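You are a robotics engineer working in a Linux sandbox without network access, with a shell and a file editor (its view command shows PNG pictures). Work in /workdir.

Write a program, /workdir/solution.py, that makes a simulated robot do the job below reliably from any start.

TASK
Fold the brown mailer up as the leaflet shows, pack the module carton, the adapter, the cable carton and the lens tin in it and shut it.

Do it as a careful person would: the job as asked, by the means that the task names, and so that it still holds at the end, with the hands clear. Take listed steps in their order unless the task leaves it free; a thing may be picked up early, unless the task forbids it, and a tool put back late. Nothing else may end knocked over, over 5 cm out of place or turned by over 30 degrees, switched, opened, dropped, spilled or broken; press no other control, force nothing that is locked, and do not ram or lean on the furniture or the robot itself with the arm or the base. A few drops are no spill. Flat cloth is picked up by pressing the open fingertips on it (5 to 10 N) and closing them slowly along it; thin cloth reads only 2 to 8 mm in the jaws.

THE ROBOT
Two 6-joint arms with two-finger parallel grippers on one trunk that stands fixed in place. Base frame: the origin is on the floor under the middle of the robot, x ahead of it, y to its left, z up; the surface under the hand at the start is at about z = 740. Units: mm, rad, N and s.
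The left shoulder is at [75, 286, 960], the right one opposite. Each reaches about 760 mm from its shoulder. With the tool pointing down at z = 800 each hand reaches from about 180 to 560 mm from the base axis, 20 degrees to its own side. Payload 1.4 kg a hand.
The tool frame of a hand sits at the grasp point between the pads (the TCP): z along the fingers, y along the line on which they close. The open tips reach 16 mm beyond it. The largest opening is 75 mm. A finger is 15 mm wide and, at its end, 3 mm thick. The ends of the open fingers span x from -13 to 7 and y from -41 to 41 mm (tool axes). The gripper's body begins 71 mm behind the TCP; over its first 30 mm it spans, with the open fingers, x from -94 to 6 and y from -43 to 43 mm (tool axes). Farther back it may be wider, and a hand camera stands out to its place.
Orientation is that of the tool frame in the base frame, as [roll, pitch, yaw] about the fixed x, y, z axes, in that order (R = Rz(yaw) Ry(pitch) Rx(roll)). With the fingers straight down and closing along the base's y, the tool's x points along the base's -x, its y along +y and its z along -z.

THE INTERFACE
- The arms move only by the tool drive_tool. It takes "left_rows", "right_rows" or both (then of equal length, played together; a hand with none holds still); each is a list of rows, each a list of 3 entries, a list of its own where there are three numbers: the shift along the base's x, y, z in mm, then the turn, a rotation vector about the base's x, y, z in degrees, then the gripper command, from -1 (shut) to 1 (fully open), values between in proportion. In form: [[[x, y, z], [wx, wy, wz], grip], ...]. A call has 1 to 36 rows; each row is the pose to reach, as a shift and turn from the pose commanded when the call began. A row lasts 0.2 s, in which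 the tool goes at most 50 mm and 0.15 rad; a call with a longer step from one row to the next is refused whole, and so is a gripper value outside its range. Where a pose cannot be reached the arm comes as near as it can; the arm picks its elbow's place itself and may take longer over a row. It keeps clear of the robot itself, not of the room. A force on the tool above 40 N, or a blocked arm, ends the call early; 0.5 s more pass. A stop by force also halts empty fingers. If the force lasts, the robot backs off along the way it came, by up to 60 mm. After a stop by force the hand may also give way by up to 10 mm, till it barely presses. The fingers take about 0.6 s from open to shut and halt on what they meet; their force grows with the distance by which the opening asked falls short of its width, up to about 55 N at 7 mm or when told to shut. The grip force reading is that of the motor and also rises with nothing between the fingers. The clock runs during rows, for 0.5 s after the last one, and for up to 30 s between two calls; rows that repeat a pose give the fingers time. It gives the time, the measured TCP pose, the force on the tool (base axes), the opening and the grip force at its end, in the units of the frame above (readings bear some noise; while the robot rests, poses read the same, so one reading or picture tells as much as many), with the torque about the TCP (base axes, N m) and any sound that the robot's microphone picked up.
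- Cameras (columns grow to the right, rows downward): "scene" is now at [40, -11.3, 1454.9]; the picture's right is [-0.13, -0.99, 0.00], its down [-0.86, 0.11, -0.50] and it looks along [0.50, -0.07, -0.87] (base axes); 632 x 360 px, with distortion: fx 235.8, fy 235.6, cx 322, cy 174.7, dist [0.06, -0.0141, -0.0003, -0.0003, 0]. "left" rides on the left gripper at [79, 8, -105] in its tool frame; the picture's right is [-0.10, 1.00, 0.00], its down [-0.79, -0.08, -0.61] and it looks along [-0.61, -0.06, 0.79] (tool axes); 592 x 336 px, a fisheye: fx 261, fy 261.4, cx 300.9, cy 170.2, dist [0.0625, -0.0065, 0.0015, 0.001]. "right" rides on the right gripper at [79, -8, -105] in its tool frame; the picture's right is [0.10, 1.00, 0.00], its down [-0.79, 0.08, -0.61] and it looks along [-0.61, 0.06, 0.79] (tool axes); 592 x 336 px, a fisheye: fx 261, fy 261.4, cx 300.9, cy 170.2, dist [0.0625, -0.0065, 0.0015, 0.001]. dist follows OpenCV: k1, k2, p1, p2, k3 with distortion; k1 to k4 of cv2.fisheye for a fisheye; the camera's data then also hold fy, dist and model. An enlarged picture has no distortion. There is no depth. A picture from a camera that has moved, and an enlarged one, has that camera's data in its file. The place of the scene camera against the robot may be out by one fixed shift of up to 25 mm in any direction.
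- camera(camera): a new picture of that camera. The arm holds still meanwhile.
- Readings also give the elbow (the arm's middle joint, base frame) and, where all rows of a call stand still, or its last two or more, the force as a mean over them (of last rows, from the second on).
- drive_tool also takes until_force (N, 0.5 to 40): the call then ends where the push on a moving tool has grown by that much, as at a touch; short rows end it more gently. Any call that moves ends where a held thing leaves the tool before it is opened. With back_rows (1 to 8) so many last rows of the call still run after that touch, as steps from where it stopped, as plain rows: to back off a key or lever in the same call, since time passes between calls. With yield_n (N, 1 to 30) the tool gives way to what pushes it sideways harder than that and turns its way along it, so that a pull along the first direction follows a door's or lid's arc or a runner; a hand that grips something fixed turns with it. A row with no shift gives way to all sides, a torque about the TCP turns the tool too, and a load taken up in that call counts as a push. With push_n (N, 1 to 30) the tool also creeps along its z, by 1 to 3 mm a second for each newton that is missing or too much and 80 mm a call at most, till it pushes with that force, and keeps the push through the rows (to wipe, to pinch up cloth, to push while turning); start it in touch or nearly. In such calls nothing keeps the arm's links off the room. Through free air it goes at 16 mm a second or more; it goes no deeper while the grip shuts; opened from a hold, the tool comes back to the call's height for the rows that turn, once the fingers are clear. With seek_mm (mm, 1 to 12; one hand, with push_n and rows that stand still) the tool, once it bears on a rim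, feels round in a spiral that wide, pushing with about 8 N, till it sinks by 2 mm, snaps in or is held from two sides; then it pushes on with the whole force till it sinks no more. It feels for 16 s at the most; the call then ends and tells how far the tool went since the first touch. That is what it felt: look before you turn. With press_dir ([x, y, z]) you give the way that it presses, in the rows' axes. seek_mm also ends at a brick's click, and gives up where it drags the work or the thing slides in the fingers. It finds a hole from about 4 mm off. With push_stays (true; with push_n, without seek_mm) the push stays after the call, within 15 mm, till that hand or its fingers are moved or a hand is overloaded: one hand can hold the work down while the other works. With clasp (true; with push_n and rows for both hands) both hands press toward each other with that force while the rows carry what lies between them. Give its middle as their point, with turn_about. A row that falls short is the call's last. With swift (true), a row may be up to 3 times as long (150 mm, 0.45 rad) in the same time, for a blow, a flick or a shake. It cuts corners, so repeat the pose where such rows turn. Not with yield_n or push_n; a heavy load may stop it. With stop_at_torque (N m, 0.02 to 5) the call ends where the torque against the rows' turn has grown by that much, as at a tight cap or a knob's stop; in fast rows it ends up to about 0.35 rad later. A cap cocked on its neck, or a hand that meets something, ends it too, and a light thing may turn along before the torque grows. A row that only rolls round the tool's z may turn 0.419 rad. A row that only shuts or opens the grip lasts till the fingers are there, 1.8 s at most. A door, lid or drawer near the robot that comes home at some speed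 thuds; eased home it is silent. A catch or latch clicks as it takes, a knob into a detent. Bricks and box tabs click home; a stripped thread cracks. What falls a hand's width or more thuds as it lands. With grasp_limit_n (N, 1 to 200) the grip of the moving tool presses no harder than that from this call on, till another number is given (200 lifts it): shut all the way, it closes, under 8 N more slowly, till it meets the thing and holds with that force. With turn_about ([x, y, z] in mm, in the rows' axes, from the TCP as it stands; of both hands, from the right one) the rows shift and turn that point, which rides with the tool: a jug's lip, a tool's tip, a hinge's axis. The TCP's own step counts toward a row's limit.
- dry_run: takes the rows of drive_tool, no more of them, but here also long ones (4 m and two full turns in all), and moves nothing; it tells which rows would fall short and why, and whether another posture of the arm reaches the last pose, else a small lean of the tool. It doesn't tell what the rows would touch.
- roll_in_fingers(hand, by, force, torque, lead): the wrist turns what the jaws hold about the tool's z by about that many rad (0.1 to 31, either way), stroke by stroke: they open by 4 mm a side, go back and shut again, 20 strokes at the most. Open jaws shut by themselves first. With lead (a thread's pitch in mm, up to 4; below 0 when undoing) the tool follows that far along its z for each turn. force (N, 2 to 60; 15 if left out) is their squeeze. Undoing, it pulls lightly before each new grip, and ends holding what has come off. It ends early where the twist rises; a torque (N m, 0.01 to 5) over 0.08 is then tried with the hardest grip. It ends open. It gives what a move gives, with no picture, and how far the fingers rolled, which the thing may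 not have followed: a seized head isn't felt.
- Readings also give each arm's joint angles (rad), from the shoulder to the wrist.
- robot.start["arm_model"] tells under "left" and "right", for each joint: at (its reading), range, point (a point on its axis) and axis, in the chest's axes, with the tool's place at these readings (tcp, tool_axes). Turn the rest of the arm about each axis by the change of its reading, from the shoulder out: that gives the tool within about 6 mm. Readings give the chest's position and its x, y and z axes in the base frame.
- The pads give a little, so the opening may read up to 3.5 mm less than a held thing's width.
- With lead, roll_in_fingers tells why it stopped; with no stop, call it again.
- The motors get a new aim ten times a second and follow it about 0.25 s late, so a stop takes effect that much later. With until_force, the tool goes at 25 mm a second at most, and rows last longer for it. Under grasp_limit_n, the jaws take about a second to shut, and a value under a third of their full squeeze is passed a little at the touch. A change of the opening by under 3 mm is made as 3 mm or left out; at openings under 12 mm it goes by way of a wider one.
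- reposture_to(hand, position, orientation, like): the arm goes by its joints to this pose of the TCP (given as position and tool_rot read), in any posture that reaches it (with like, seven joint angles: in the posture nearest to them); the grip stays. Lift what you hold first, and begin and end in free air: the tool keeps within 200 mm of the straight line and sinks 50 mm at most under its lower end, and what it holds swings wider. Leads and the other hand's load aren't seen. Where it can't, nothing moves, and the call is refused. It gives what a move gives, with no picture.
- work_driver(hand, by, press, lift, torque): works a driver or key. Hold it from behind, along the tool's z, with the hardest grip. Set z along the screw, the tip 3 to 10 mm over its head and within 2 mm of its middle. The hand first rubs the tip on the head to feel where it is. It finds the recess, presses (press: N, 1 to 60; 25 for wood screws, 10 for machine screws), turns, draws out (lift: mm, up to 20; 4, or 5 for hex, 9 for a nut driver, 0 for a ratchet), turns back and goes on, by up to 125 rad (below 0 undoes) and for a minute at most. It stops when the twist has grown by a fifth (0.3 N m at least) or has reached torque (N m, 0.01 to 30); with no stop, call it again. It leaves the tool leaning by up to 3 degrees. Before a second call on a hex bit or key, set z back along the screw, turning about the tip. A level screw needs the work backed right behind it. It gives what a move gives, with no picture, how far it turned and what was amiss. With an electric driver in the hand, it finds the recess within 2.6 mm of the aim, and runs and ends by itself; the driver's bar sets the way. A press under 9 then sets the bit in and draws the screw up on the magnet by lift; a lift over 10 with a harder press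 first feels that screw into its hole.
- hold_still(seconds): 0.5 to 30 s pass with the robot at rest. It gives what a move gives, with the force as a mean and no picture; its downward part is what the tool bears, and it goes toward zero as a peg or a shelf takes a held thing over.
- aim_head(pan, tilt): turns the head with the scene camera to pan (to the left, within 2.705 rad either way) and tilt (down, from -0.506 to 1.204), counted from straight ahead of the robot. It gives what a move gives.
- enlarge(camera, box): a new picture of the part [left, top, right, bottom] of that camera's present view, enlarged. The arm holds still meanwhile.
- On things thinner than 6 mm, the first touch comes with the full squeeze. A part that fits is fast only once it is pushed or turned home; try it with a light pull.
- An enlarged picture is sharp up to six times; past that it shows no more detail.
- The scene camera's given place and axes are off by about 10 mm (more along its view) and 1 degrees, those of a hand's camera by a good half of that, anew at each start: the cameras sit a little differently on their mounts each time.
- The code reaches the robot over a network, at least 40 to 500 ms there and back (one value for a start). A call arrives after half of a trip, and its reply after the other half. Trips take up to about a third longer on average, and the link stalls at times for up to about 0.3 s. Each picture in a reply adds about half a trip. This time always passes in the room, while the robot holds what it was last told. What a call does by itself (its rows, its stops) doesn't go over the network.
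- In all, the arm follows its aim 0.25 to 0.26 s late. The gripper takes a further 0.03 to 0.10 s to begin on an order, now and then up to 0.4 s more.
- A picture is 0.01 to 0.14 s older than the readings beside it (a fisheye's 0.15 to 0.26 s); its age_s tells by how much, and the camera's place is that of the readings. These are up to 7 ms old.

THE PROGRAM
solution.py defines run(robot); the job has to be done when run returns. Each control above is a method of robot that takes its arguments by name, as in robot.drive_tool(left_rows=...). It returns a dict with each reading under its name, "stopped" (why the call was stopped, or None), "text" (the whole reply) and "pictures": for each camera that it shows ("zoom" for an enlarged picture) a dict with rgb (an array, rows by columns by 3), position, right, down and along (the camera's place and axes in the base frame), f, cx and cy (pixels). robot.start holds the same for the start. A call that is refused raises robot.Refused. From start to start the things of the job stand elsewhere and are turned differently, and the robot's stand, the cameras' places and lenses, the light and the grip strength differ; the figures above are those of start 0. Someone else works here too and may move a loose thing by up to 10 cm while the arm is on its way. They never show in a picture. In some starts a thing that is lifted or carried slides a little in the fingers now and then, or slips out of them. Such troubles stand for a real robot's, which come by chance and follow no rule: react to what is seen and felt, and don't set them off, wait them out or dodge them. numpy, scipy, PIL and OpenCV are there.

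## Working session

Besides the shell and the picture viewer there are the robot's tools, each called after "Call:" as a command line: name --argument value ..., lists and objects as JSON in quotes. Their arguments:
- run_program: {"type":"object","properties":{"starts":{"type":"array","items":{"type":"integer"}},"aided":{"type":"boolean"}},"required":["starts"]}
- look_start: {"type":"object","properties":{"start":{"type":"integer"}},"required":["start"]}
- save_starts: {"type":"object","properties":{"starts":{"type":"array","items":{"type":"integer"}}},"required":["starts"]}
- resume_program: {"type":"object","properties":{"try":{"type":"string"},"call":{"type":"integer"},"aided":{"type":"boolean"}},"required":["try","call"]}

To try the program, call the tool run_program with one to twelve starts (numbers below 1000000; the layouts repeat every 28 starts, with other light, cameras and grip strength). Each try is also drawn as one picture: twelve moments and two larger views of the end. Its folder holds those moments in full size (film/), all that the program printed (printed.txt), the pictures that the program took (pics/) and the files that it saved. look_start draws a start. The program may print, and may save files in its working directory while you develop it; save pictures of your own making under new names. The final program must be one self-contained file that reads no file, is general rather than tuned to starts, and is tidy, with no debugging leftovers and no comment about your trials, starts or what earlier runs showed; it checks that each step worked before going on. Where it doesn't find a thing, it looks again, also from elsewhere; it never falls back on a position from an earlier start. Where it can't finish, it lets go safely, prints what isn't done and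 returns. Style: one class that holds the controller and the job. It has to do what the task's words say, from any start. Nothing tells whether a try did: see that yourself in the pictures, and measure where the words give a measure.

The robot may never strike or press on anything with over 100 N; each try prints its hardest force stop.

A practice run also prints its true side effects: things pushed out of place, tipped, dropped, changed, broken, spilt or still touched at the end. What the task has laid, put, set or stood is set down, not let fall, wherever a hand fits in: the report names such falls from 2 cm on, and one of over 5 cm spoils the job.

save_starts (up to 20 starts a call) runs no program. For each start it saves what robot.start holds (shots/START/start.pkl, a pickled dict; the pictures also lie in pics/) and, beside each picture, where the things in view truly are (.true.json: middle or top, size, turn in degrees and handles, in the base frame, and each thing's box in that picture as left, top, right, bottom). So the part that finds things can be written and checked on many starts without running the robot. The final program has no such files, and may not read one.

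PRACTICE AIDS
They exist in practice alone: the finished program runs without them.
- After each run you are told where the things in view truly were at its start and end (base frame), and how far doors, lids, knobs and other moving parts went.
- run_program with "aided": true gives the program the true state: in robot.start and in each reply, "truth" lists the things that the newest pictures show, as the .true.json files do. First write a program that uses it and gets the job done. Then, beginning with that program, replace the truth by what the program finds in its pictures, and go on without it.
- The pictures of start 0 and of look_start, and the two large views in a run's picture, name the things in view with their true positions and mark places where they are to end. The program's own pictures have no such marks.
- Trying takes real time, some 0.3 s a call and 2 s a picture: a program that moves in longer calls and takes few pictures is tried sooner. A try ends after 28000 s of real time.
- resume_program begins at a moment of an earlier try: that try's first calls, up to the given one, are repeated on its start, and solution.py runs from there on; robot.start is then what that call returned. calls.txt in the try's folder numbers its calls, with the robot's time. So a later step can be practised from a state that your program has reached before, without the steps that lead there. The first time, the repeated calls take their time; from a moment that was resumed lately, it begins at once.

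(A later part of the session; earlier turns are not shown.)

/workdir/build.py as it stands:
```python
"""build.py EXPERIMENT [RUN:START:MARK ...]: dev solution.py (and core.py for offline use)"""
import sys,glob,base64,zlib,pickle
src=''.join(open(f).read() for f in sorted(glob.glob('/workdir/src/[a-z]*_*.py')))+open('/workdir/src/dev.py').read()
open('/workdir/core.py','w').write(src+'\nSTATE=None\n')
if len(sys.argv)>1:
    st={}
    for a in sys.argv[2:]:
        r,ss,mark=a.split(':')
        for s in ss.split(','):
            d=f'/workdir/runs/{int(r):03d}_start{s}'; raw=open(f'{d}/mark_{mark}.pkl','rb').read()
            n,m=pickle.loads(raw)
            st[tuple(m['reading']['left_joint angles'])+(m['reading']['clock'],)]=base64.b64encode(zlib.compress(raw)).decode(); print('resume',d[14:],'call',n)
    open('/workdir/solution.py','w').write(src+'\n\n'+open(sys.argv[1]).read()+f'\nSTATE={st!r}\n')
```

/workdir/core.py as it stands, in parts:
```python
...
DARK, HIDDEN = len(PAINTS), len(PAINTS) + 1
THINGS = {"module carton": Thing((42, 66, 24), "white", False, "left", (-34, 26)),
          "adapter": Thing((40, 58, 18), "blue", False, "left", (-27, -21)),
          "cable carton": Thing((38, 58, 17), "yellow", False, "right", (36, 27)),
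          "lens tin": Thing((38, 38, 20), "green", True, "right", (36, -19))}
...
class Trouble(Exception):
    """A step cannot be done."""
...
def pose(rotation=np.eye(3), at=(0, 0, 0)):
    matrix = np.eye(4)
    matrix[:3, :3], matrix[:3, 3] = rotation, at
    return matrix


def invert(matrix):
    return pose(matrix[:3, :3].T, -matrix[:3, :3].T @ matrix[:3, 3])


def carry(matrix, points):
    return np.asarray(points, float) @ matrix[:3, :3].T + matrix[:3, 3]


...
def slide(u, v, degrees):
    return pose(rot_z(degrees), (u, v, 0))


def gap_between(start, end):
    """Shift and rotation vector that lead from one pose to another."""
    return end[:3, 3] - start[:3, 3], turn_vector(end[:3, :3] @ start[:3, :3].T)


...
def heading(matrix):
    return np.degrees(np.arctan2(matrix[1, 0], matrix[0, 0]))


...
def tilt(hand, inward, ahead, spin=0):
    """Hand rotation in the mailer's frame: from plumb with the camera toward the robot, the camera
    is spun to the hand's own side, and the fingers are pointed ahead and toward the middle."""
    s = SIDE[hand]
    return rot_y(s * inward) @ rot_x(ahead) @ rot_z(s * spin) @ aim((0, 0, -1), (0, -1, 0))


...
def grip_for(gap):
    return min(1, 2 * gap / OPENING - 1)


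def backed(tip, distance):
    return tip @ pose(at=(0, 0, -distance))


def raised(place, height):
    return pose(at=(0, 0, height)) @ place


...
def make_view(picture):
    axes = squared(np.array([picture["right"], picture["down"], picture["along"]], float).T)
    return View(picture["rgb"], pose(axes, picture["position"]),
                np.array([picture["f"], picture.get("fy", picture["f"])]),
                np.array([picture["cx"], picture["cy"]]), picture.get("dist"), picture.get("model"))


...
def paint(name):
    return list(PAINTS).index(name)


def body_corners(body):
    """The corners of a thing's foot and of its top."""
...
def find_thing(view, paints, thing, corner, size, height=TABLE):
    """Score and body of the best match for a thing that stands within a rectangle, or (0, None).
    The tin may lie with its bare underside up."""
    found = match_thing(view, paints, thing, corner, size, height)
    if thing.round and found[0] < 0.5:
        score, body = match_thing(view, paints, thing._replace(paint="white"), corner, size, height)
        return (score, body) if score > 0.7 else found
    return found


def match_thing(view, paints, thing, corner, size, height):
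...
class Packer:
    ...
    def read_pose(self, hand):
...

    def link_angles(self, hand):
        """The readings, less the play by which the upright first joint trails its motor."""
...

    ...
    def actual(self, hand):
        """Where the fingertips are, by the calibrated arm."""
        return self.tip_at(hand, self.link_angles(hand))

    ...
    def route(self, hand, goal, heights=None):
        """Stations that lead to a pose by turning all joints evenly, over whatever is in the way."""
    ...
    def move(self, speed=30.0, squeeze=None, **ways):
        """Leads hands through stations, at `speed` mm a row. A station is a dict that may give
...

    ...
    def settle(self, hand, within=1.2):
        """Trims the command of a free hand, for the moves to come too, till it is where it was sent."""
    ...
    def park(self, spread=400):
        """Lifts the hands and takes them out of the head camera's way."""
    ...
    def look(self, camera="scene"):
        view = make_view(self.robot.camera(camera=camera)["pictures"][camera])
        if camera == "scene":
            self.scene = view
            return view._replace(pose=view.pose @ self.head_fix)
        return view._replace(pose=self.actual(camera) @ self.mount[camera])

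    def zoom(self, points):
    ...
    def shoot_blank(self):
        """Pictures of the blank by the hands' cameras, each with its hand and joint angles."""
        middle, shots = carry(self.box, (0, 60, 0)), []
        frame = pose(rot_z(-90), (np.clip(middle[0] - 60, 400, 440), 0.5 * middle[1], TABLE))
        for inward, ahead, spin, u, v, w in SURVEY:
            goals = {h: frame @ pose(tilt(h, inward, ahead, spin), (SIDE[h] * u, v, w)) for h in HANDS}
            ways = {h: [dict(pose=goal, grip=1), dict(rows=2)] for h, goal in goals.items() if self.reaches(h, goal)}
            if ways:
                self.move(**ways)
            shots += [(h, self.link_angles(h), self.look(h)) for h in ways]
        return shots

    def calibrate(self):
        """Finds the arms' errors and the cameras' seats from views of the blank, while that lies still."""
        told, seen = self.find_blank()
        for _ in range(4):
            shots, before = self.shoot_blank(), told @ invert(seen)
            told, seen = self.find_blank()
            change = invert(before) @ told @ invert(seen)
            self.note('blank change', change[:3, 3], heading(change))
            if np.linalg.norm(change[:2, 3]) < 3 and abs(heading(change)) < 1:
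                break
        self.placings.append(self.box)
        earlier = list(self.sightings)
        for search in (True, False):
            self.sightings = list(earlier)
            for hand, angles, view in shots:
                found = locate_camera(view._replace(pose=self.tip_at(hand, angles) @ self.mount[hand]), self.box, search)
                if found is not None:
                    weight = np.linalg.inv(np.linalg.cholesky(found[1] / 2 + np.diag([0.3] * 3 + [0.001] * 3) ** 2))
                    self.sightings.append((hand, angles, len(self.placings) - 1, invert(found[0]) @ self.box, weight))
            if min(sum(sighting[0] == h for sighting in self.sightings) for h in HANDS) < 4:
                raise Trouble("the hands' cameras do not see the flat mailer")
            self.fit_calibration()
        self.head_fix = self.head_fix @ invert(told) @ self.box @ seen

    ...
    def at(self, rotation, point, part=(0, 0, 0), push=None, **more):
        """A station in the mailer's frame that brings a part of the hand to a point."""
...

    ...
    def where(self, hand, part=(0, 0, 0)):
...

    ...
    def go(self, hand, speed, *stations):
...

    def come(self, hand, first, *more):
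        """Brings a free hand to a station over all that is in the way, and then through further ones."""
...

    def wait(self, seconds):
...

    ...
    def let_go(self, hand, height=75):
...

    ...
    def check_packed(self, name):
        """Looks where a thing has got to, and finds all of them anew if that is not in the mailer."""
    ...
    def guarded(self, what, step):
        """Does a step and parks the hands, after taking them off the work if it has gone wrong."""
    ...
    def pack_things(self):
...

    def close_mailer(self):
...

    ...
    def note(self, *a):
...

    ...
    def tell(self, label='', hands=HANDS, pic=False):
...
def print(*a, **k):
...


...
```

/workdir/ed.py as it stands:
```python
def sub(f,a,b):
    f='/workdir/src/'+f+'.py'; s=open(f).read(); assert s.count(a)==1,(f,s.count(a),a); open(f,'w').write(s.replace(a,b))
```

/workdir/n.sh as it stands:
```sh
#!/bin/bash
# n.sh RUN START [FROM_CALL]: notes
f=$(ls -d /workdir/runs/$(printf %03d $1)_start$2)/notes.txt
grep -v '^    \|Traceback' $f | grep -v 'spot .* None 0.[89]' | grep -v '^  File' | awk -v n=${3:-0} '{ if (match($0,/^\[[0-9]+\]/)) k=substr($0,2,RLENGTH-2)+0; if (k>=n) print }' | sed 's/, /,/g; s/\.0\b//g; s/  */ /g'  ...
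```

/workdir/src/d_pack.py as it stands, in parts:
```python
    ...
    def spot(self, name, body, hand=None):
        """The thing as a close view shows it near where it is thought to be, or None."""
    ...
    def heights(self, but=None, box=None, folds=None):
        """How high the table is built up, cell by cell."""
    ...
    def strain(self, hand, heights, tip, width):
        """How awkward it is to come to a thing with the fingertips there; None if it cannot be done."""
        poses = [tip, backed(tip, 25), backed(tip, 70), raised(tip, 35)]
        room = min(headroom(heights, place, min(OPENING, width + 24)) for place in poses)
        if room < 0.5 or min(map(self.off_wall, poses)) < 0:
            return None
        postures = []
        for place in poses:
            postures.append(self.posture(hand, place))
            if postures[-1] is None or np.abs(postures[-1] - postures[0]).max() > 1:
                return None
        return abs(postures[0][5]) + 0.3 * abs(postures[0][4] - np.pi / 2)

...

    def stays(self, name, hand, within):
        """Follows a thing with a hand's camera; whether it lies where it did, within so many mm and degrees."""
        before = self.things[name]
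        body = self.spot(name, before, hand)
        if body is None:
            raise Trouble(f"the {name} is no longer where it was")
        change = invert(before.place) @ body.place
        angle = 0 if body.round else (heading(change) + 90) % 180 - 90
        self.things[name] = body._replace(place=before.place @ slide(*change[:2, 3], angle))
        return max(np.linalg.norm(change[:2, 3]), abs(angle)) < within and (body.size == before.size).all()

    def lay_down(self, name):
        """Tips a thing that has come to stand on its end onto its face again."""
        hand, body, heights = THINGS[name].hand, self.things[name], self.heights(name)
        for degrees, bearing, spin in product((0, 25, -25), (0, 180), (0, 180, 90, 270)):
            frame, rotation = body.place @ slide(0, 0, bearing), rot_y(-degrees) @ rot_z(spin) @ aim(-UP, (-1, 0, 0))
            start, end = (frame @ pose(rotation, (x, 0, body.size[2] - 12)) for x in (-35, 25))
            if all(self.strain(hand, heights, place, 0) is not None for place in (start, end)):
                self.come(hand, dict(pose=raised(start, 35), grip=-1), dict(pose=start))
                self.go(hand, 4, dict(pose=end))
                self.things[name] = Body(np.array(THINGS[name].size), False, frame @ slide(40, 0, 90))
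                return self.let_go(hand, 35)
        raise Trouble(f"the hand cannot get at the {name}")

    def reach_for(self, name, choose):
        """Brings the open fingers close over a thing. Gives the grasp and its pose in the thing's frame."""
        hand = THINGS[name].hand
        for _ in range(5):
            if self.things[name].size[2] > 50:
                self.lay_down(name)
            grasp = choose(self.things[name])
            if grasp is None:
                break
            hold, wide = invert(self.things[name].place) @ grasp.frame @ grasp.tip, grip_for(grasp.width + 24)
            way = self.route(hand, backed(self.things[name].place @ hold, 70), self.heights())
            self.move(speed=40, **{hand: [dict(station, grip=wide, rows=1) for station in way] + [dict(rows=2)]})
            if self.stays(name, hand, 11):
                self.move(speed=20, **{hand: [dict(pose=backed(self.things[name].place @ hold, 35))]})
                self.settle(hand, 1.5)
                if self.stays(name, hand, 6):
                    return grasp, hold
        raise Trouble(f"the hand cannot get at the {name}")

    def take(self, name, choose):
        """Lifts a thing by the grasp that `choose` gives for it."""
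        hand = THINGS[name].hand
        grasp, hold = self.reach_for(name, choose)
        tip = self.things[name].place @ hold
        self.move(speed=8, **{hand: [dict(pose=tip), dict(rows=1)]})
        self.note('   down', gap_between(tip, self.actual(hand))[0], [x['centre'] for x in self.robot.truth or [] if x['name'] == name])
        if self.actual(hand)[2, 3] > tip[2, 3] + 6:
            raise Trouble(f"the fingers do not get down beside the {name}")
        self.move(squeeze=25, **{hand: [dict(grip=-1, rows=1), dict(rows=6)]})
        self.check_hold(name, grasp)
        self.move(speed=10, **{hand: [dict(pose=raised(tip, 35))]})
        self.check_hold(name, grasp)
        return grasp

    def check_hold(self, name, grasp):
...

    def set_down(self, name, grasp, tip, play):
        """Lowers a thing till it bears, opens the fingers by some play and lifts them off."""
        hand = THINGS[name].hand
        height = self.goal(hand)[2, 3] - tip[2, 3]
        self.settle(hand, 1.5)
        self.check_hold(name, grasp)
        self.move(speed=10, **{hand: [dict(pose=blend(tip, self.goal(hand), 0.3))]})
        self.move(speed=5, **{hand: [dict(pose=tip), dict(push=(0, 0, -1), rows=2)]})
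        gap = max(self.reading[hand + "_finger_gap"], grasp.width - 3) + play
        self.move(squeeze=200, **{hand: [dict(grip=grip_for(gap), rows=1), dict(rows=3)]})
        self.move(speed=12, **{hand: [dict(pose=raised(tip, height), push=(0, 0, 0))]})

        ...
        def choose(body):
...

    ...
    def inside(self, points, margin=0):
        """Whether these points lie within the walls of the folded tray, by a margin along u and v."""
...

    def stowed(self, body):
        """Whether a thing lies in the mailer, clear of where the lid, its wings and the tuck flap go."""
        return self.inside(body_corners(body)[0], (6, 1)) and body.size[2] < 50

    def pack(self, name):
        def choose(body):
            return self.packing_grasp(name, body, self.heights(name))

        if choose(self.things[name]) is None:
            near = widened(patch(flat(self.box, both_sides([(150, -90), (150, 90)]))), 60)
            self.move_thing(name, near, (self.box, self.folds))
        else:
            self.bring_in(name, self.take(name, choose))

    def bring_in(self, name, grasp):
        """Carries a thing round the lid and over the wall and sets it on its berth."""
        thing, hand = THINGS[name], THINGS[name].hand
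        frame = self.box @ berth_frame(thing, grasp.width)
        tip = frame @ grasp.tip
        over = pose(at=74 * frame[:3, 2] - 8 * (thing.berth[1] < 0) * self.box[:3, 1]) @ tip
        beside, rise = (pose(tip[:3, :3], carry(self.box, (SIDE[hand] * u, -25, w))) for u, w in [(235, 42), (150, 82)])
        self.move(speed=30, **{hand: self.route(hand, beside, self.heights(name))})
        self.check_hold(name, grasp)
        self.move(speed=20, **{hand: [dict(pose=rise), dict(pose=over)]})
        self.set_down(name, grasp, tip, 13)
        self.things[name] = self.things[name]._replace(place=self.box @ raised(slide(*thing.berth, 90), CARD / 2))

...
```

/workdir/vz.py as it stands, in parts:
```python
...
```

```bash
cd /workdir; for n in "module carton" adapter "cable carton" "lens tin"; do echo $n; grep -h "packed? $n" runs/08[05]_start*/notes.txt runs/07[2-9]_start*/notes.txt | python3 -c "
import sys,re
o=[]
for l in sys.stdin:
    u,v,w,h=map(float,re.findall(r'-?\d+\.?\d*',l.split('?')[1]))
    if abs(u)<90 and abs(v)<55: o.append(f'({u:.0f},{v:.0f},{(h+180)%180-90:.0f})')
print(' '.join(o))"; done; grep -A60 "MARK folding_the_right_wing" runs/085_start32/notes.txt | cut -c1-140 | grep -v "^\[[0-9]*\] both" | head -50
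```

```text
module carton
(-37,23,0) (-33,25,-1) (-37,27,-1) (-43,25,1) (-40,25,1) (-39,24,0) (-38,24,-0) (-33,22,0) (-35,22,0) (-33,25,-1) (-39,23,-2) (-33,25,-1) (-39,26,0) (-38,25,-1) (-29,24,1) (-33,25,-0) (-30,25,-0) (-33,25,-0) (-36,26,1) (-32,23,-0) (-39,28,1) (-37,25,1) (-36,27,-1) (-38,26,-0) (-36,26,2) (-34,26,0) (-34,25,-1) (-33,24,-1) (-33,25,-1) (-34,26,1) (-37,28,0)
adapter
(-33,-29,-4) (-28,-29,1) (-32,-31,-1) (-29,-23,1) (-32,-30,-2) (-32,-26,1) (-32,-29,-1) (-28,-27,0) (-32,-32,-2) (-29,-27,-1) (-30,-28,-2) (-30,-30,0) (-30,-29,-1) (-31,-27,-2) (-29,-27,0) (-29,-28,0) (-29,-29,2) (-30,-25,-1) (-30,-25,1) (-30,-24,-0) (-31,-23,1) (-30,-25,-0) (-29,-29,-0) (-31,-25,0) (-30,-24,1) (-31,-24,-1) (-29,-24,-1) (-32,-26,-1) (-30,-23,1) (-31,-24,0)
cable carton
(41,4,2) (41,29,-0) (36,26,1) (41,28,1) (42,27,1) (36,26,0) (35,24,0) (36,25,0) (37,27,-0) (39,25,0) (39,27,1) (39,29,1) (41,28,1) (39,26,1) (35,26,2) (40,26,-0) (41,24,1) (34,26,1) (38,26,1) (35,27,-0) (34,24,0) (37,28,-1) (39,23,1) (36,26,1) (36,24,1) (36,24,-1) (38,29,0) (35,22,-1) (40,27,1) (34,24,0)
lens tin
(40,-24,4) (38,-21,-19) (37,-22,1) (38,-26,-2) (38,-26,1) (38,-25,11) (38,-24,1) (37,-28,-3) (38,-22,-5) (39,-28,-14) (37,-24,5) (38,-27,0) (39,-22,9) (37,-25,-4) (38,-24,5) (40,-23,-2) (39,-24,-15) (39,-25,-2) (37,-24,10) (41,-24,-1) (38,-25,15) (41,-38,-14) (37,-38,-22) (39,-38,2) (39,-24,-22) (38,-37,-16) (38,-38,-32) (38,-37,-3) (38,-38,-24) (39,-37,-24) (39,-38,-4) (38,-38,-24) (39,-38,-4) (40,-27,2) (39,-26,11) (40,-26,8) (39,-23,-0) (38,-25,-2) (38,-23,8)
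MARK folding_the_right_wing call 426 clock 886.6
[441] inspect 818  [437.99, -2.26] -87.84 L=10/1 K=20/48
shutting the lid: the tuck flap has sprung back
[449] inspect 811  [437.98, -2.03] -87.84 L=10/1 K=20/48
[451] inspect 815  [437.98, -2.03] -87.84 L=10/1 lW=96/96 rW=108/100
[467] inspect 836  [438.53, -2.54] -87.69 L=5/2 K=45/49
[477] near: B=91 F=90 K=97 L=34 lI=86 lT=94 lW=96 rW=100 box[428,-3,741] -88 t0 | r at[6,-12,128] err[-4,5,2] F[5,-6,2]
[489] entered 72:  | r at[9,-27,73] err[-1,-4,-2] F[0,-4,1]
[490] raised 73: K=102 | r at[10,-27,76] err[0,2,-1] F[2,-3,3]
[492] pressed 94: K=88 L=92 | r at[10,-30,59] err[0,4,-5] F[1,-4,6]
[497] inspect 1122  [436.29, -3.13] -87.82 L=96/92 K=111/88
[499] side view 90 100
MARK shutting_the_lid call 500 clock 1038.4
The mailer is folded, packed and shut.
[502] end: lI=86 lO=90 lT=94 lW=96 rI=93 rO=90 rT=86 rW=99
```

```bash
cd /workdir; python3 - <<'P'
from ed import sub
sub('b_ctl','''        view = make_view(self.robot.camera(camera=camera)["pictures"][camera])
        if camera == "scene":
            self.scene = view
            return view._replace(pose=view.pose @ self.head_fix)
        return view._replace(pose=self.actual(camera) @ self.mount[camera])
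''','''        """A picture with its camera's calibrated pose. A hand that still sways is given time to come to rest."""
        for _ in range(3):
            view = make_view(self.robot.camera(camera=camera)["pictures"][camera])
            if camera == "scene":
                self.scene = view
                return view._replace(pose=view.pose @ self.head_fix)
            if np.linalg.norm(gap_between(view.pose, self.read_pose(camera) @ self.told_mount[camera])[0]) < 1.2:
                break
            self.note('SWAY', gap_between(view.pose, self.read_pose(camera) @ self.told_mount[camera])[0])
            self.wait(0.5)
        return view._replace(pose=self.actual(camera) @ self.mount[camera])
''')
sub('b_ctl','''            shots += [(h, self.link_angles(h), self.look(h)) for h in ways]''','''            shots += [(h, self.look(h), self.link_angles(h)) for h in ways]''')
sub('b_ctl','''            for hand, angles, view in shots:''','''            for hand, view, angles in shots:''')
sub('ab_items','''        score, body = match_thing(view, paints, thing._replace(paint="white"), corner, size, height)''',
'''        off_card = np.where(paints == paint("card"), DARK, paints)
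        score, body = match_thing(view, off_card, thing._replace(paint="white"), corner, size, height)''')
sub('d_pack','''        """How awkward it is to come to a thing with the fingertips there; None if it cannot be done."""
        poses = [tip, backed(tip, 25), backed(tip, 70), raised(tip, 35)]
''','''        """How awkward it is to come down to a thing with the fingertips there; None if it cannot be done.
        A nearly straight arm is unsteady, so it is left to grasps that lean far out."""
        poses, bend = [tip, raised(tip, 35), raised(tip, 70)], 0.6 if tip[2, 2] < -0.69 else 0
''')
sub('d_pack','''            if postures[-1] is None or np.abs(postures[-1] - postures[0]).max() > 1:''','''            if postures[-1] is None or postures[-1][2] < bend or np.abs(postures[-1] - postures[0]).max() > 1:''')
s=open('src/d_pack.py').read()
a=s.index('    def stays(self'); b=s.index('    def lay_down')
s=s[:a]+'''    def follow(self, name, hand):
        """How far a thing has shifted (mm or degrees) as a hand's camera shows it, and its body, if it is in sight."""
        before = self.things[name]
        body = self.spot(name, before, hand)
        if body is None or (body.size != before.size).any():
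            return np.inf, body
        change = invert(before.place) @ body.place
        angle = 0 if body.round else (heading(change) + 90) % 180 - 90
        return max(np.linalg.norm(change[:2, 3]), abs(angle)), body._replace(place=before.place @ slide(*change[:2, 3], angle))

'''+s[b:]
a=s.index('    def reach_for(self'); b=s.index('    def take(')
s=s[:a]+'''    def reach_for(self, name, choose):
        """Brings the open fingers close over a thing. Gives the grasp and its pose in the thing's frame.
        Where the last look from close by is at odds with the one from higher up, that is taken again."""
        hand, again = THINGS[name].hand, False
        for _ in range(5):
            if self.things[name].size[2] > 50:
                self.lay_down(name)
            grasp = choose(self.things[name])
            if grasp is None:
                break
            hold, wide = invert(self.things[name].place) @ grasp.frame @ grasp.tip, grip_for(grasp.width + 24)
            way = self.route(hand, raised(self.things[name].place @ hold, 70), self.heights())
            self.move(speed=40, **{hand: [dict(station, grip=wide, rows=1) for station in way] + [dict(rows=2)]})
            shift, body = self.follow(name, hand)
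            if body is None:
                raise Trouble(f"the {name} is no longer where it was")
            self.things[name] = body
            if shift < 11:
                self.go(hand, 20, dict(pose=raised(body.place @ hold, 35)))
                self.settle(hand, 2.5)
                near, body = (0, body) if again and shift < 4 else self.follow(name, hand)
                if near < 6:
                    self.things[name] = body
                    return grasp, hold
            again = shift < 11
        raise Trouble(f"the hand cannot get at the {name}")

'''+s[b:]
open('src/d_pack.py','w').write(s)
sub('d_pack','''    def set_down(self, name, grasp, tip, play):
        """Lowers a thing till it bears, opens the fingers by some play and lifts them off."""''','''    def set_down(self, name, grasp, tip, play, shove=(0, 0, 0)):
        """Lowers a thing till it bears, shoves it along, opens the fingers by some play and lifts them off."""''')
sub('d_pack','''        self.settle(hand, 1.5)
        self.check_hold(name, grasp)''','''        self.settle(hand, 2.2)
        self.check_hold(name, grasp)''')
sub('d_pack','''[dict(pose=tip), dict(push=(0, 0, -1), rows=2)]''','''[dict(pose=tip), dict(pose=pose(at=shove) @ tip, push=(0, 0, -1), rows=2)]''')
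sub('d_pack','''        over = pose(at=74 * frame[:3, 2] - 8 * (thing.berth[1] < 0) * self.box[:3, 1]) @ tip
''','''        shove = 7 * (thing.berth[1] < 0) * self.box[:3, 1]
        over = pose(at=74 * frame[:3, 2] - shove) @ tip
''')
sub('d_pack','''        self.set_down(name, grasp, tip, 13)''','''        self.set_down(name, grasp, tip, 13, shove)''')
sub('d_pack','''        return self.inside(body_corners(body)[0], (6, 1)) and body.size[2] < 50
''','''        foot = body_corners(body)[0]
        return self.inside(foot, (6, -3)) and carry(invert(self.box), foot)[:, 1].min() > -48 and body.size[2] < 50

    def draw_back(self, name):
        """Presses lightly on a thing that lies too near the front wall and draws it away from there."""
        hand, body = THINGS[name].hand, self.things[name]
        rotation, u = tilt(hand, 9, 26), np.clip(carry(invert(self.box), body.place[:3, 3])[0], -55, 55)
        self.come(hand, self.at(rotation, (u, -50, 125), grip=-1))
        self.hold(hand, rotation, (u, -27), 4, body.size[2])
        self.go(hand, 4, self.at(rotation, (0.85 * u, -15, body.size[2] + 3.5), push=(0, 2, -4)), dict(rows=2))
        self.let_go(hand, 50)
''')
sub('d_pack','''        if choose(self.things[name]) is None:
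            near''','''        body = self.things[name]
        if self.inside(body.place[:3, 3]) and carry(invert(self.box), body.place[:3, 3])[1] < -15 and body.size[2] < 50:
            self.draw_back(name)
        elif choose(body) is None:
            near''')
P
python3 build.py; cat off3.py | head -60
```

```text
"""offline: staging / sliding / packing plans on the first survey of any whole run"""
from vz import *
import core,sys,glob,re,os,g3
RUN={**{s:66 for s in (1,4,5,7,13,24)},**{s:72 for s in (0,2,3,6,8,9,10,11,12,14)},15:55,21:55}
if os.path.exists('where.json'): RUN.update({int(k):v for k,v in json.load(open('where.json')).items()})
def first_views(s):
    if RUN[s]==55:
        out=pickle.load(open(f'runs/055_start{s}/views.pkl','rb')); return [View(*out[2][1]),View(*out[1][1])],pickle.load(open(f'runs/055_start{s}/mark_cal.pkl','rb'))[1]['box']
    d=f'runs/{RUN[s]:03d}_start{s}'; log=pickle.load(open(d+'/log.pkl','rb')); z=[e for e in log if e[1]=='enlarge']; pics=sorted(glob.glob(d+'/pics/*_zoom.png'))
    line=[l for l in open(d+'/notes.txt') if 'calibration' in l][1]; n=int(re.match(r'\[(\d+)',line).group(1)); x,y,yaw=map(float,re.search(r'\[([-\d.]+), ([-\d.]+)\] ([-\d.]+)$',line.strip()).groups())
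    box=pose(rot_z(yaw),(x,y,741.5)); k=[i for i,e in enumerate(z) if e[0]>n][0]
    v=load(pics[k-1],np.eye(4)); cam=locate_camera(v,box)
    fix=invert(v.pose)@cam[0] if cam else np.eye(4)
    return [load(pics[k+i],fix) for i in (0,1)],box
def make(s,seed=0):
    st=pickle.load(open(f'shots/{s}/start.pkl','rb'))
    class R: n=0; truth=[]; known={}; fresh={}; start=st; Refused=ZeroDivisionError
    p=Packer(R()); p.reading=dict(st)
    if not os.path.exists(f'tmp/first{s}.pkl'):
        views,p.box=first_views(s); paints=[paint_map(v.rgb) for v in views]
        for name,t in THINGS.items(): p.things[name]=max((find_thing(v,P,t,(200,-620),(600,1240)) for v,P in zip(views,paints)),key=lambda f:f[0])[1]
        pickle.dump(([tuple(v) for v in views],p.box,{k:tuple(b) for k,b in p.things.items()}),open(f'tmp/first{s}.pkl','wb'))
    views,p.box,things=pickle.load(open(f'tmp/first{s}.pkl','rb')); views=[View(*v) for v in views]; p.things={k:Body(*b) for k,b in things.items()}
    p.draw_map(views,[paint_map(v.rgb) for v in views]); p.rows=0; p.near=999; p.moves=[]
    def send(steps,squeeze):
        p.rows+=len(steps)+3
        for h in steps[0]:
            p.sent[h],p.grip[h]=steps[-1][h]; q=np.zeros(7); q[JOINTS]=p.wanted[h]; p.reading[h+'_joint angles']=q
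            if p.moves or p.path: p.near=min(p.near,min(p.off_wall(st[h][0]) for st in steps))
    p.send=send; p.survey=p.park; p.spot=lambda n,b,h=None:b; p.holds=lambda *a:True; p.tell=lambda *a,**k:None; p.settle=lambda *a:None; p.miss=lambda h:0
    rng=np.random.default_rng(s+100*seed); p.was=p.box
    def inspect(loose):
        if p.was is p.box: return
        a,b=blank_state(p.was),blank_state(p.box); d=b[0]-a[0]; t=np.radians(wrap(np.degrees(b[1]-a[1]))); m=np.hypot(abs(d),140*t); k=rng.uniform(0.6,1)
        n=rng.normal(size=3)*(0.08*m+1.5); p.box=p.was=blank_at(a[0]+k*d+n[0]+1j*n[1],a[1]+k*t+n[2]/140); p.path.append(p.box)
    p.inspect=inspect; p.path=[]; p.calibrate=lambda:None; p.mark=lambda *a:None; p.withdraw=lambda:None
    p.note=lambda *a:p.moves.append(a[1][0]+str(a[3].astype(int).tolist())) if a[0]=='move' else None
    return p
def packall(p):
    r=''
    for n in THINGS:
        for k in range(3):
            p.guarded(n,lambda:p.pack(n))
            if p.stowed(p.things[n]): p.packed.append(n); break
        else: r+=' NOPACK '+n
    return r
def case(a):
    from off2 import picture
    s,seed=a; p=make(s,seed); first=(p.box,dict(p.things)); t0=time.time(); r=''
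    try: p.place_blank(); p.box=p.home; p.folds=dict(TRAY); p.locked=set(HANDS); p.moves.append('|'); p.staged=dict(p.things); r=packall(p)
    except Trouble as e: r='TROUBLE '+str(e)
    im=picture(p,first,getattr(p,'staged',p.things)); im[:,im.shape[1]-1-cells((0,p.wall))[1]]=255
    return f"{s} edge {p.edge:.0f} wall {p.wall:.0f} yaw {heading(first[0]):.0f} pushes {len(p.path)} cpu {time.time()-t0:.0f} near {p.near:.0f} {' '.join(p.moves).replace(', ',',')} {r.replace('nopack:[]','')}",im
if __name__=='__main__':
    from multiprocessing import Pool
    seed=int(os.environ.get('SEED',0)); S=list(map(int,sys.argv[1:])) or sorted(RUN)
    out=Pool(2).map(case,[(s,seed) for s in S],1); print('\n'.join(o[0] for o in out)); mont([o[1] for o in out],4,'tmp/a.png',0.75,S)
```

```bash
cd /workdir; sed -i 's/p.holds=lambda \*a:True;/p.check_hold=lambda *a:None; p.anchor=lambda h:None;/' off3.py; nproc; time python3 off3.py 2>&1 | cut -c1-200
```

```text
2
0 edge 282 wall -528 yaw 104 pushes 8 cpu 7 near 46 c[490,-355] | a[520,275] 
1 edge 330 wall -635 yaw 58 pushes 9 cpu 10 near 117 m[520,320] c[520,-400] a[430,320] | 
2 edge 228 wall -480 yaw -93 pushes 3 cpu 3 near 9 m[430,350] | 
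3 edge 330 wall -475 yaw 124 pushes 11 cpu 10 near -2 c[475,-385] l[400,-340] | m[505,455] 
4 edge 338 wall -528 yaw -95 pushes 2 cpu 3 near 35 a[475,335] | 
5 edge 262 wall -532 yaw 162 pushes 8 cpu 8 near 36 a[430,335] c[415,-400] | 
6 edge 328 wall -596 yaw -90 pushes 4 cpu 5 near 41 m[445,320] a[535,320] | c[505,-445] 
7 edge 318 wall -645 yaw -82 pushes 3 cpu 5 near 119 m[565,275] a[460,290] | c[520,-385] 
8 edge 278 wall -572 yaw -65 pushes 3 cpu 4 near 74 c[430,-370] a[565,230] | 
9 edge 338 wall -480 yaw -103 pushes 2 cpu 3 near 10 | a[520,320] 
10 edge 232 wall -650 yaw -92 pushes 3 cpu 4 near 166 m[565,305] a[430,290] | 
11 edge 325 wall -580 yaw -66 pushes 3 cpu 5 near 41 m[520,335] l[490,-325] | a[520,350] 
12 edge 265 wall -580 yaw -28 pushes 3 cpu 4 near 87 m[430,320] | a[520,305] c[520,-385] 
13 edge 318 wall -485 yaw 37 pushes 9 cpu 9 near -1 c[520,-340] l[430,-340] | m[520,365] a[520,320] 
14 edge 272 wall -475 yaw -74 pushes 2 cpu 4 near 9 c[520,-310] m[520,350] a[415,395] l[430,-340] | 
15 edge 280 wall -472 yaw -70 pushes 7 cpu 8 near 9 c[430,-310] l[535,-295] | a[520,350] 
21 edge 270 wall -650 yaw -108 pushes 2 cpu 8 near 117 m[595,290] a[595,215] | 
24 edge 225 wall -478 yaw -35 pushes 5 cpu 5 near -3 m[445,365] c[490,-310] l[430,-385] | 
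real	0m59.084s
user	1m49.579s
sys	0m2.078s
```

```bash
cd /workdir; cat xfull.py; cat > x.py <<'P'
def experiment(p):
    THINGS['adapter']=THINGS['adapter']._replace(berth=(-27,-33))
    THINGS['lens tin']=THINGS['lens tin']._replace(berth=(36,-35))
    p.park(); p.pack_things(); p.close_mailer(); p.tell('end',[])
P
python3 build.py x.py 85:40:rolling_the_right_wall
```

```text
def experiment(p):
    p.do_job(); p.wait(10); p.snap(); p.tell('end', [])
resume 085_start40 call 303
```

Call:
resume_program --try "085_start40" --call 303 --aided true

```text
start 40: the program ran to its end; ended at 1102 s after 217 calls; force stops 0; side effects: none; picture: runs/088_start40/film.png
truly, at the start (base frame, mm): brown mailer middle [468.0, -203.0, 741.0], turned -28.0 degrees; module carton middle [370.0, 248.0, 752.0], turned 118.0 degrees; brown mailer inside top [470.0, -199.0, 743.0], turned -28.0 degrees; adapter middle [593.0, 324.0, 749.0], turned 85.0 degrees; cable carton middle [667.0, -380.0, 748.0], turned -92.0 degrees; lens tin middle [345.0, -362.0, 750.0], turned -92.0 degrees; brown mailer left front ear middle [323.0, -222.0, 741.0], turned to -0.0 degrees (shut 90.0, open 0.0); brown mailer left inner wall middle [298.0, -114.0, 741.0], turned to 0.0 degrees (shut 90.0, open 0.0); brown mailer left back ear middle [401.0, -73.0, 741.0], turned to 0.0 degrees (shut 90.0, open 0.0); brown mailer left wall top middle [326.0, -129.0, 741.0], turned to 0.0 degrees (shut 90.0, open 0.0); brown mailer left outer wall middle [355.0, -144.0, 741.0], turned to -0.0 degrees (shut 90.0, open 0.0); brown mailer left lid wing middle [451.0, -2.0, 741.0], turned to 0.0 degrees (shut 90.0, open 0.0); brown mailer front wall middle [428.0, -278.0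, 741.0], turned to 0.0 degrees (shut 90.0, open 0.0); brown mailer back wall middle [508.0, -127.0, 741.0], turned to -0.0 degrees (shut 90.0, open 0.0); brown mailer right front ear middle [535.0, -333.0, 741.0], turned to -0.0 degrees (shut 90.0, open 0.0); brown mailer lid middle [547.0, -53.0, 741.0], turned to -0.0 degrees (shut 90.0, open 0.0)
truly, at the end (base frame, mm): brown mailer middle [425.0, 0.0, 741.0], turned -86.0 degrees; adapter middle [394.0, 27.0, 752.0], turned -176.0 degrees; cable carton middle [454.0, -33.0, 751.0], turned 5.0 degrees; power lead middle [405.0, 407.0, 742.0]; power lead middle [405.0, 502.0, 742.0]; power plug middle [519.0, 383.0, 746.0], turned -90.0 degrees; power plug middle [519.0, 432.0, 746.0], turned -90.0 degrees; power plug middle [519.0, 478.0, 746.0], turned -90.0 degrees; power plug middle [519.0, 527.0, 746.0], turned -90.0 degrees; brown mailer right wall top middle [432.0, -95.0, 800.0], turned to 84.4 degrees (shut 90.0, open 0.0); power plug middle [519.0, 575.0, 746.0], turned -90.0 degrees; brown mailer right front ear middle [400.0, -97.0, 769.0], turned to 89.5 degrees (shut 90.0, open 0.0); brown mailer left wall top middle [419.0, 95.0, 799.0], turned to 90.6 degrees (shut 90.0, open 0.0); brown mailer left front ear middle [387.0, 93.0, 769.0], turned to 89.5 degrees (shut 90.0, open 0.0); brown mailer right outer wall middle [432.0, -98.0, 771.0], turned to 89.5 degrees (shut 90.0, open 0.0); brown mailer left outer wall middle [419.0, 98.0, 771.0], turned to 89.5 degrees (shut 90.0, open 0.0)
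truly, parts that move: brown mailer left front ear turns from 90 (shut) to 0 (open) degrees: -0 at the start, -16.5 to 147.4 on the way, 89.5 at the end; brown mailer left inner wall turns from 90 (shut) to 0 (open) degrees: 0 at the start, -1.7 to 99.5 on the way, 88.7 at the end; brown mailer left back ear turns from 90 (shut) to 0 (open) degrees: 0 at the start, -19.1 to 153.1 on the way, 89.5 at the end; brown mailer left wall top turns from 90 (shut) to 0 (open) degrees: 0 at the start, 0 to 111.7 on the way, 90.6 at the end; brown mailer left outer wall turns from 90 (shut) to 0 (open) degrees: -0 at the start, -0 to 90.4 on the way, 89.5 at the end; brown mailer left lid wing turns from 90 (shut) to 0 (open) degrees: 0 at the start, -1 to 172 on the way, 99.2 at the end; brown mailer front wall turns from 90 (shut) to 0 (open) degrees: 0 at the start, 0 to 142.3 on the way, 89.3 at the end; brown mailer back wall turns from 90 (shut) to 0 (open) degrees: -0 at the start, -0 to 144.7 on the way, 91.1 at the end
real time 285 cpu 29
```

```bash
cd /workdir; ./n.sh 88 40 | grep -v holds | cut -c1-130
```

```text
[304] anchor left [-5.96,3.26,-4.7] [-0.32,0.09,2.26]
[305] anchor right [0.2,-1.36,0.92] [-0.9,-1.7,1.03]
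[314] spot module carton left 0.95 [428.4,319.49] 94
[316] spot module carton left 0.96 [428.14,319.46] 93.67
[317] down [-0.61,-0.27,-0.18] [[439,324,752]]
[332] inspect 893 [414.61,-0.03] -87.7 L=2/2
[333] packed? module carton [-34.19,22.33,1.5] -89.96
MARK packing_the_module_carton call 333 clock 737.3
[335] spot adapter left 0.92 [583.28,318.03] 84.33
[337] spot adapter left 0.93 [584.99,317.95] 85.33
[338] down [-1.8,2.22,-1.79] [[593,324,749]]
[340] move adapter to [535,305] 0.72
[348] inspect 933 [414.41,-0.04] -87.69 L=2/2
[354] packed? adapter [-298.17,128.83,-1.5] -178.31
[356] spot adapter left 0.89 [530.62,300.93] 91.67
[358] SWAY [-0.69,1.43,-0.25]
[360] spot adapter left 0.88 [531.12,301.12] 91.67
[361] down [-0.45,-1.45,-2.46] [[542,309,749]]
[372] inspect 919 [410.59,0.01] -87.8 L=3/2
[373] packed? adapter [-28.06,-24.97,1.5] -89.86
MARK packing_the_adapter call 373 clock 805.3
[375] spot cable carton right 0.83 [651.24,-387.37] 87
[377] spot cable carton right 0.93 [687.34,-379.96] 88
[379] spot cable carton right 0.92 [729.55,-369.41] 90
[381] spot cable carton right 0.72 [730.91,-368.81] 90
[383] SWAY [-0.58,0.73,-0.86]
[385] spot cable carton right 0.92 [729.23,-368.85] 90
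[386] down [-0.75,1.62,-1.4] [[744,-361,748]]
[388] move cable carton to [520,-355] -6.71
[399] inspect 933 [410.56,-0.02] -87.8 L=3/2
[404] packed? cable carton [361.43,92.6,-1.5] 167.8
[406] spot cable carton right 0.94 [517.26,-359.43] 81.67
[408] spot cable carton right 0.93 [518.84,-360.66] 81
[409] down [-0.61,0.74,-0.81] [[533,-353,748]]
[421] inspect 904 [411.25,-0.5] -87.29 L=2/1
[422] packed? cable carton [34.48,26.33,1.5] -89.71
MARK packing_the_cable_carton call 422 clock 889.6
[424] spot lens tin right 0.9 [327.7,-365.97] 4
[426] spot lens tin right 0.9 [327.78,-366.89] 12
[427] down [-2.94,0.86,-1.07] [[345,-362,750]]
[438] inspect 870 [411.17,-0.28] -87.42 L=4/2
[439] packed? lens tin [38.08,-27.94,1.5] 87.42
MARK packing_the_lens_tin call 439 clock 921.6
[453] inspect 870 [411.64,-0.26] -87.54 L=0/-1 lW=104/99 rW=0/-1
MARK folding_the_left_wing call 453 clock 959.2
[469] inspect 800 [411.96,-1.75] -87.04 L=0/-2 lW=105/99 rW=97/100
MARK folding_the_right_wing call 469 clock 999.6
[484] inspect 793 [410.96,-3.07] -86.65 L=5/2 K=45/47
[491] near: K=94 L=34 lW=99 rW=100 box[424,2,741] -86 t0 | r at[12,-11,130] err[2,5,4] F[1,-1,5]
[496] both 46: K=114 L=41 | r at[10,-13,100] err[0,2,1] F[1,-2,5]
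[498] both 55: K=116 L=50 box[425,1,741] -86 t0 | r at[11,-18,89] err[1,0,0] F[3,-2,8]
[501] both 64: L=61 | r at[10,-22,79] err[0,-2,-2] F[1,-4,3]
[507] both 70: K=112 L=68 box[425,0,741] -86 t0 | r at[11,-26,74] err[1,-3,-1] F[0,0,2]
[507] entered 70: | r at[11,-26,74] err[1,-3,-1] F[0,0,2]
[508] raised 75: K=103 L=71 | r at[10,-29,75] err[0,0,-2] F[6,-7,4]
[510] pressed 95: K=88 L=91 | r at[9,-32,58] err[-1,2,-5] F[2,-3,6]
[514] anchor left [-2.63,1.17,-5.1] [-4.85,0.3,-0.49]
[515] anchor right [-4.16,2.37,-4.39] [-3.98,1.09,0.66]
[517] inspect 1059 [410.55,-4.6] -86.4 L=96/91 K=110/88
[519] side view 90 100
MARK shutting_the_lid call 520 clock 1101.8
[520] end:
```

```bash
cd /workdir; cat > x.py <<'P'
def experiment(p):
    p.mark=lambda n:None
    for name in ('adapter','lens tin'):
        p.guarded('x',lambda:p.draw_back(name))
        p.packed.remove(name); p.check_packed(name)
P
python3 build.py x.py 88:40:packing_the_lens_tin
```

```text
resume 088_start40 call 439
```

Call:
resume_program --try "088_start40" --call 439 --aided true

```text
start 40: the program ran to its end; ended at 959 s after 18 calls; force stops 0; side effects: none; picture: runs/089_start40/film.png
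truly, at the start (base frame, mm): brown mailer middle [468.0, -203.0, 741.0], turned -28.0 degrees; module carton middle [370.0, 248.0, 752.0], turned 118.0 degrees; brown mailer inside top [470.0, -199.0, 743.0], turned -28.0 degrees; adapter middle [593.0, 324.0, 749.0], turned 85.0 degrees; cable carton middle [667.0, -380.0, 748.0], turned -92.0 degrees; lens tin middle [345.0, -362.0, 750.0], turned -92.0 degrees; brown mailer left front ear middle [323.0, -222.0, 741.0], turned to -0.0 degrees (shut 90.0, open 0.0); brown mailer left inner wall middle [298.0, -114.0, 741.0], turned to 0.0 degrees (shut 90.0, open 0.0); brown mailer left back ear middle [401.0, -73.0, 741.0], turned to 0.0 degrees (shut 90.0, open 0.0); brown mailer left wall top middle [326.0, -129.0, 741.0], turned to 0.0 degrees (shut 90.0, open 0.0); brown mailer left outer wall middle [355.0, -144.0, 741.0], turned to -0.0 degrees (shut 90.0, open 0.0); brown mailer left lid wing middle [451.0, -2.0, 741.0], turned to 0.0 degrees (shut 90.0, open 0.0); brown mailer front wall middle [428.0, -278.0, 741.0], turned to 0.0 degrees (shut 90.0, open 0.0); brown mailer back wall middle [508.0, -127.0, 741.0], turned to -0.0 degrees (shut 90.0, open 0.0); brown mailer right front ear middle [535.0, -333.0, 741.0], turned to -0.0 degrees (shut 90.0, open 0.0); brown mailer lid middle [547.0, -53.0, 741.0], turned to -0.0 degrees (shut 90.0, open 0.0)
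truly, at the end (base frame, mm): brown mailer middle [424.0, 4.0, 741.0], turned -87.0 degrees; module carton middle [446.0, 40.0, 755.0], turned 4.0 degrees; brown mailer inside top [428.0, 5.0, 743.0], turned -87.0 degrees; adapter middle [406.0, 28.0, 752.0], turned -176.0 degrees; cable carton middle [453.0, -29.0, 751.0], turned 4.0 degrees; lens tin middle [411.0, -31.0, 753.0], turned -81.0 degrees; power lead middle [405.0, 407.0, 742.0]; power lead middle [405.0, 502.0, 742.0]; power plug middle [519.0, 383.0, 746.0], turned -90.0 degrees; power plug middle [519.0, 432.0, 746.0], turned -90.0 degrees; power plug middle [519.0, 478.0, 746.0], turned -90.0 degrees; power plug middle [519.0, 527.0, 746.0], turned -90.0 degrees; brown mailer left lid wing middle [474.0, 115.0, 855.0], turned to -0.9 degrees (shut 90.0, open 0.0); brown mailer left wall top middle [419.0, 99.0, 800.0], turned to 85.5 degrees (shut 90.0, open 0.0); power plug middle [519.0, 575.0, 746.0], turned -90.0 degrees; brown mailer right lid wing middle [486.0, -101.0, 855.0], turned to -1.3 degrees (shut 90.0, open 0.0)
truly, parts that move: brown mailer left front ear turns from 90 (shut) to 0 (open) degrees: -0 at the start, -0 to 89.5 on the way, 89.5 at the end; brown mailer left inner wall turns from 90 (shut) to 0 (open) degrees: 0 at the start, 0 to 93.8 on the way, 93.7 at the end; brown mailer left back ear turns from 90 (shut) to 0 (open) degrees: 0 at the start, 0 to 0 on the way, 0 at the end; brown mailer left wall top turns from 90 (shut) to 0 (open) degrees: 0 at the start, 0 to 85.5 on the way, 85.5 at the end; brown mailer left outer wall turns from 90 (shut) to 0 (open) degrees: -0 at the start, -0 to 89.5 on the way, 89.5 at the end; brown mailer left lid wing turns from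 90 (shut) to 0 (open) degrees: 0 at the start, -0.9 to 0 on the way, -0.9 at the end; brown mailer front wall turns from 90 (shut) to 0 (open) degrees: 0 at the start, 0 to 90.9 on the way, 89.7 at the end; brown mailer back wall turns from 90 (shut) to 0 (open) degrees: -0 at the start, -0 to 89.5 on the way, 89.5 at the end
real time 22 cpu 3
```

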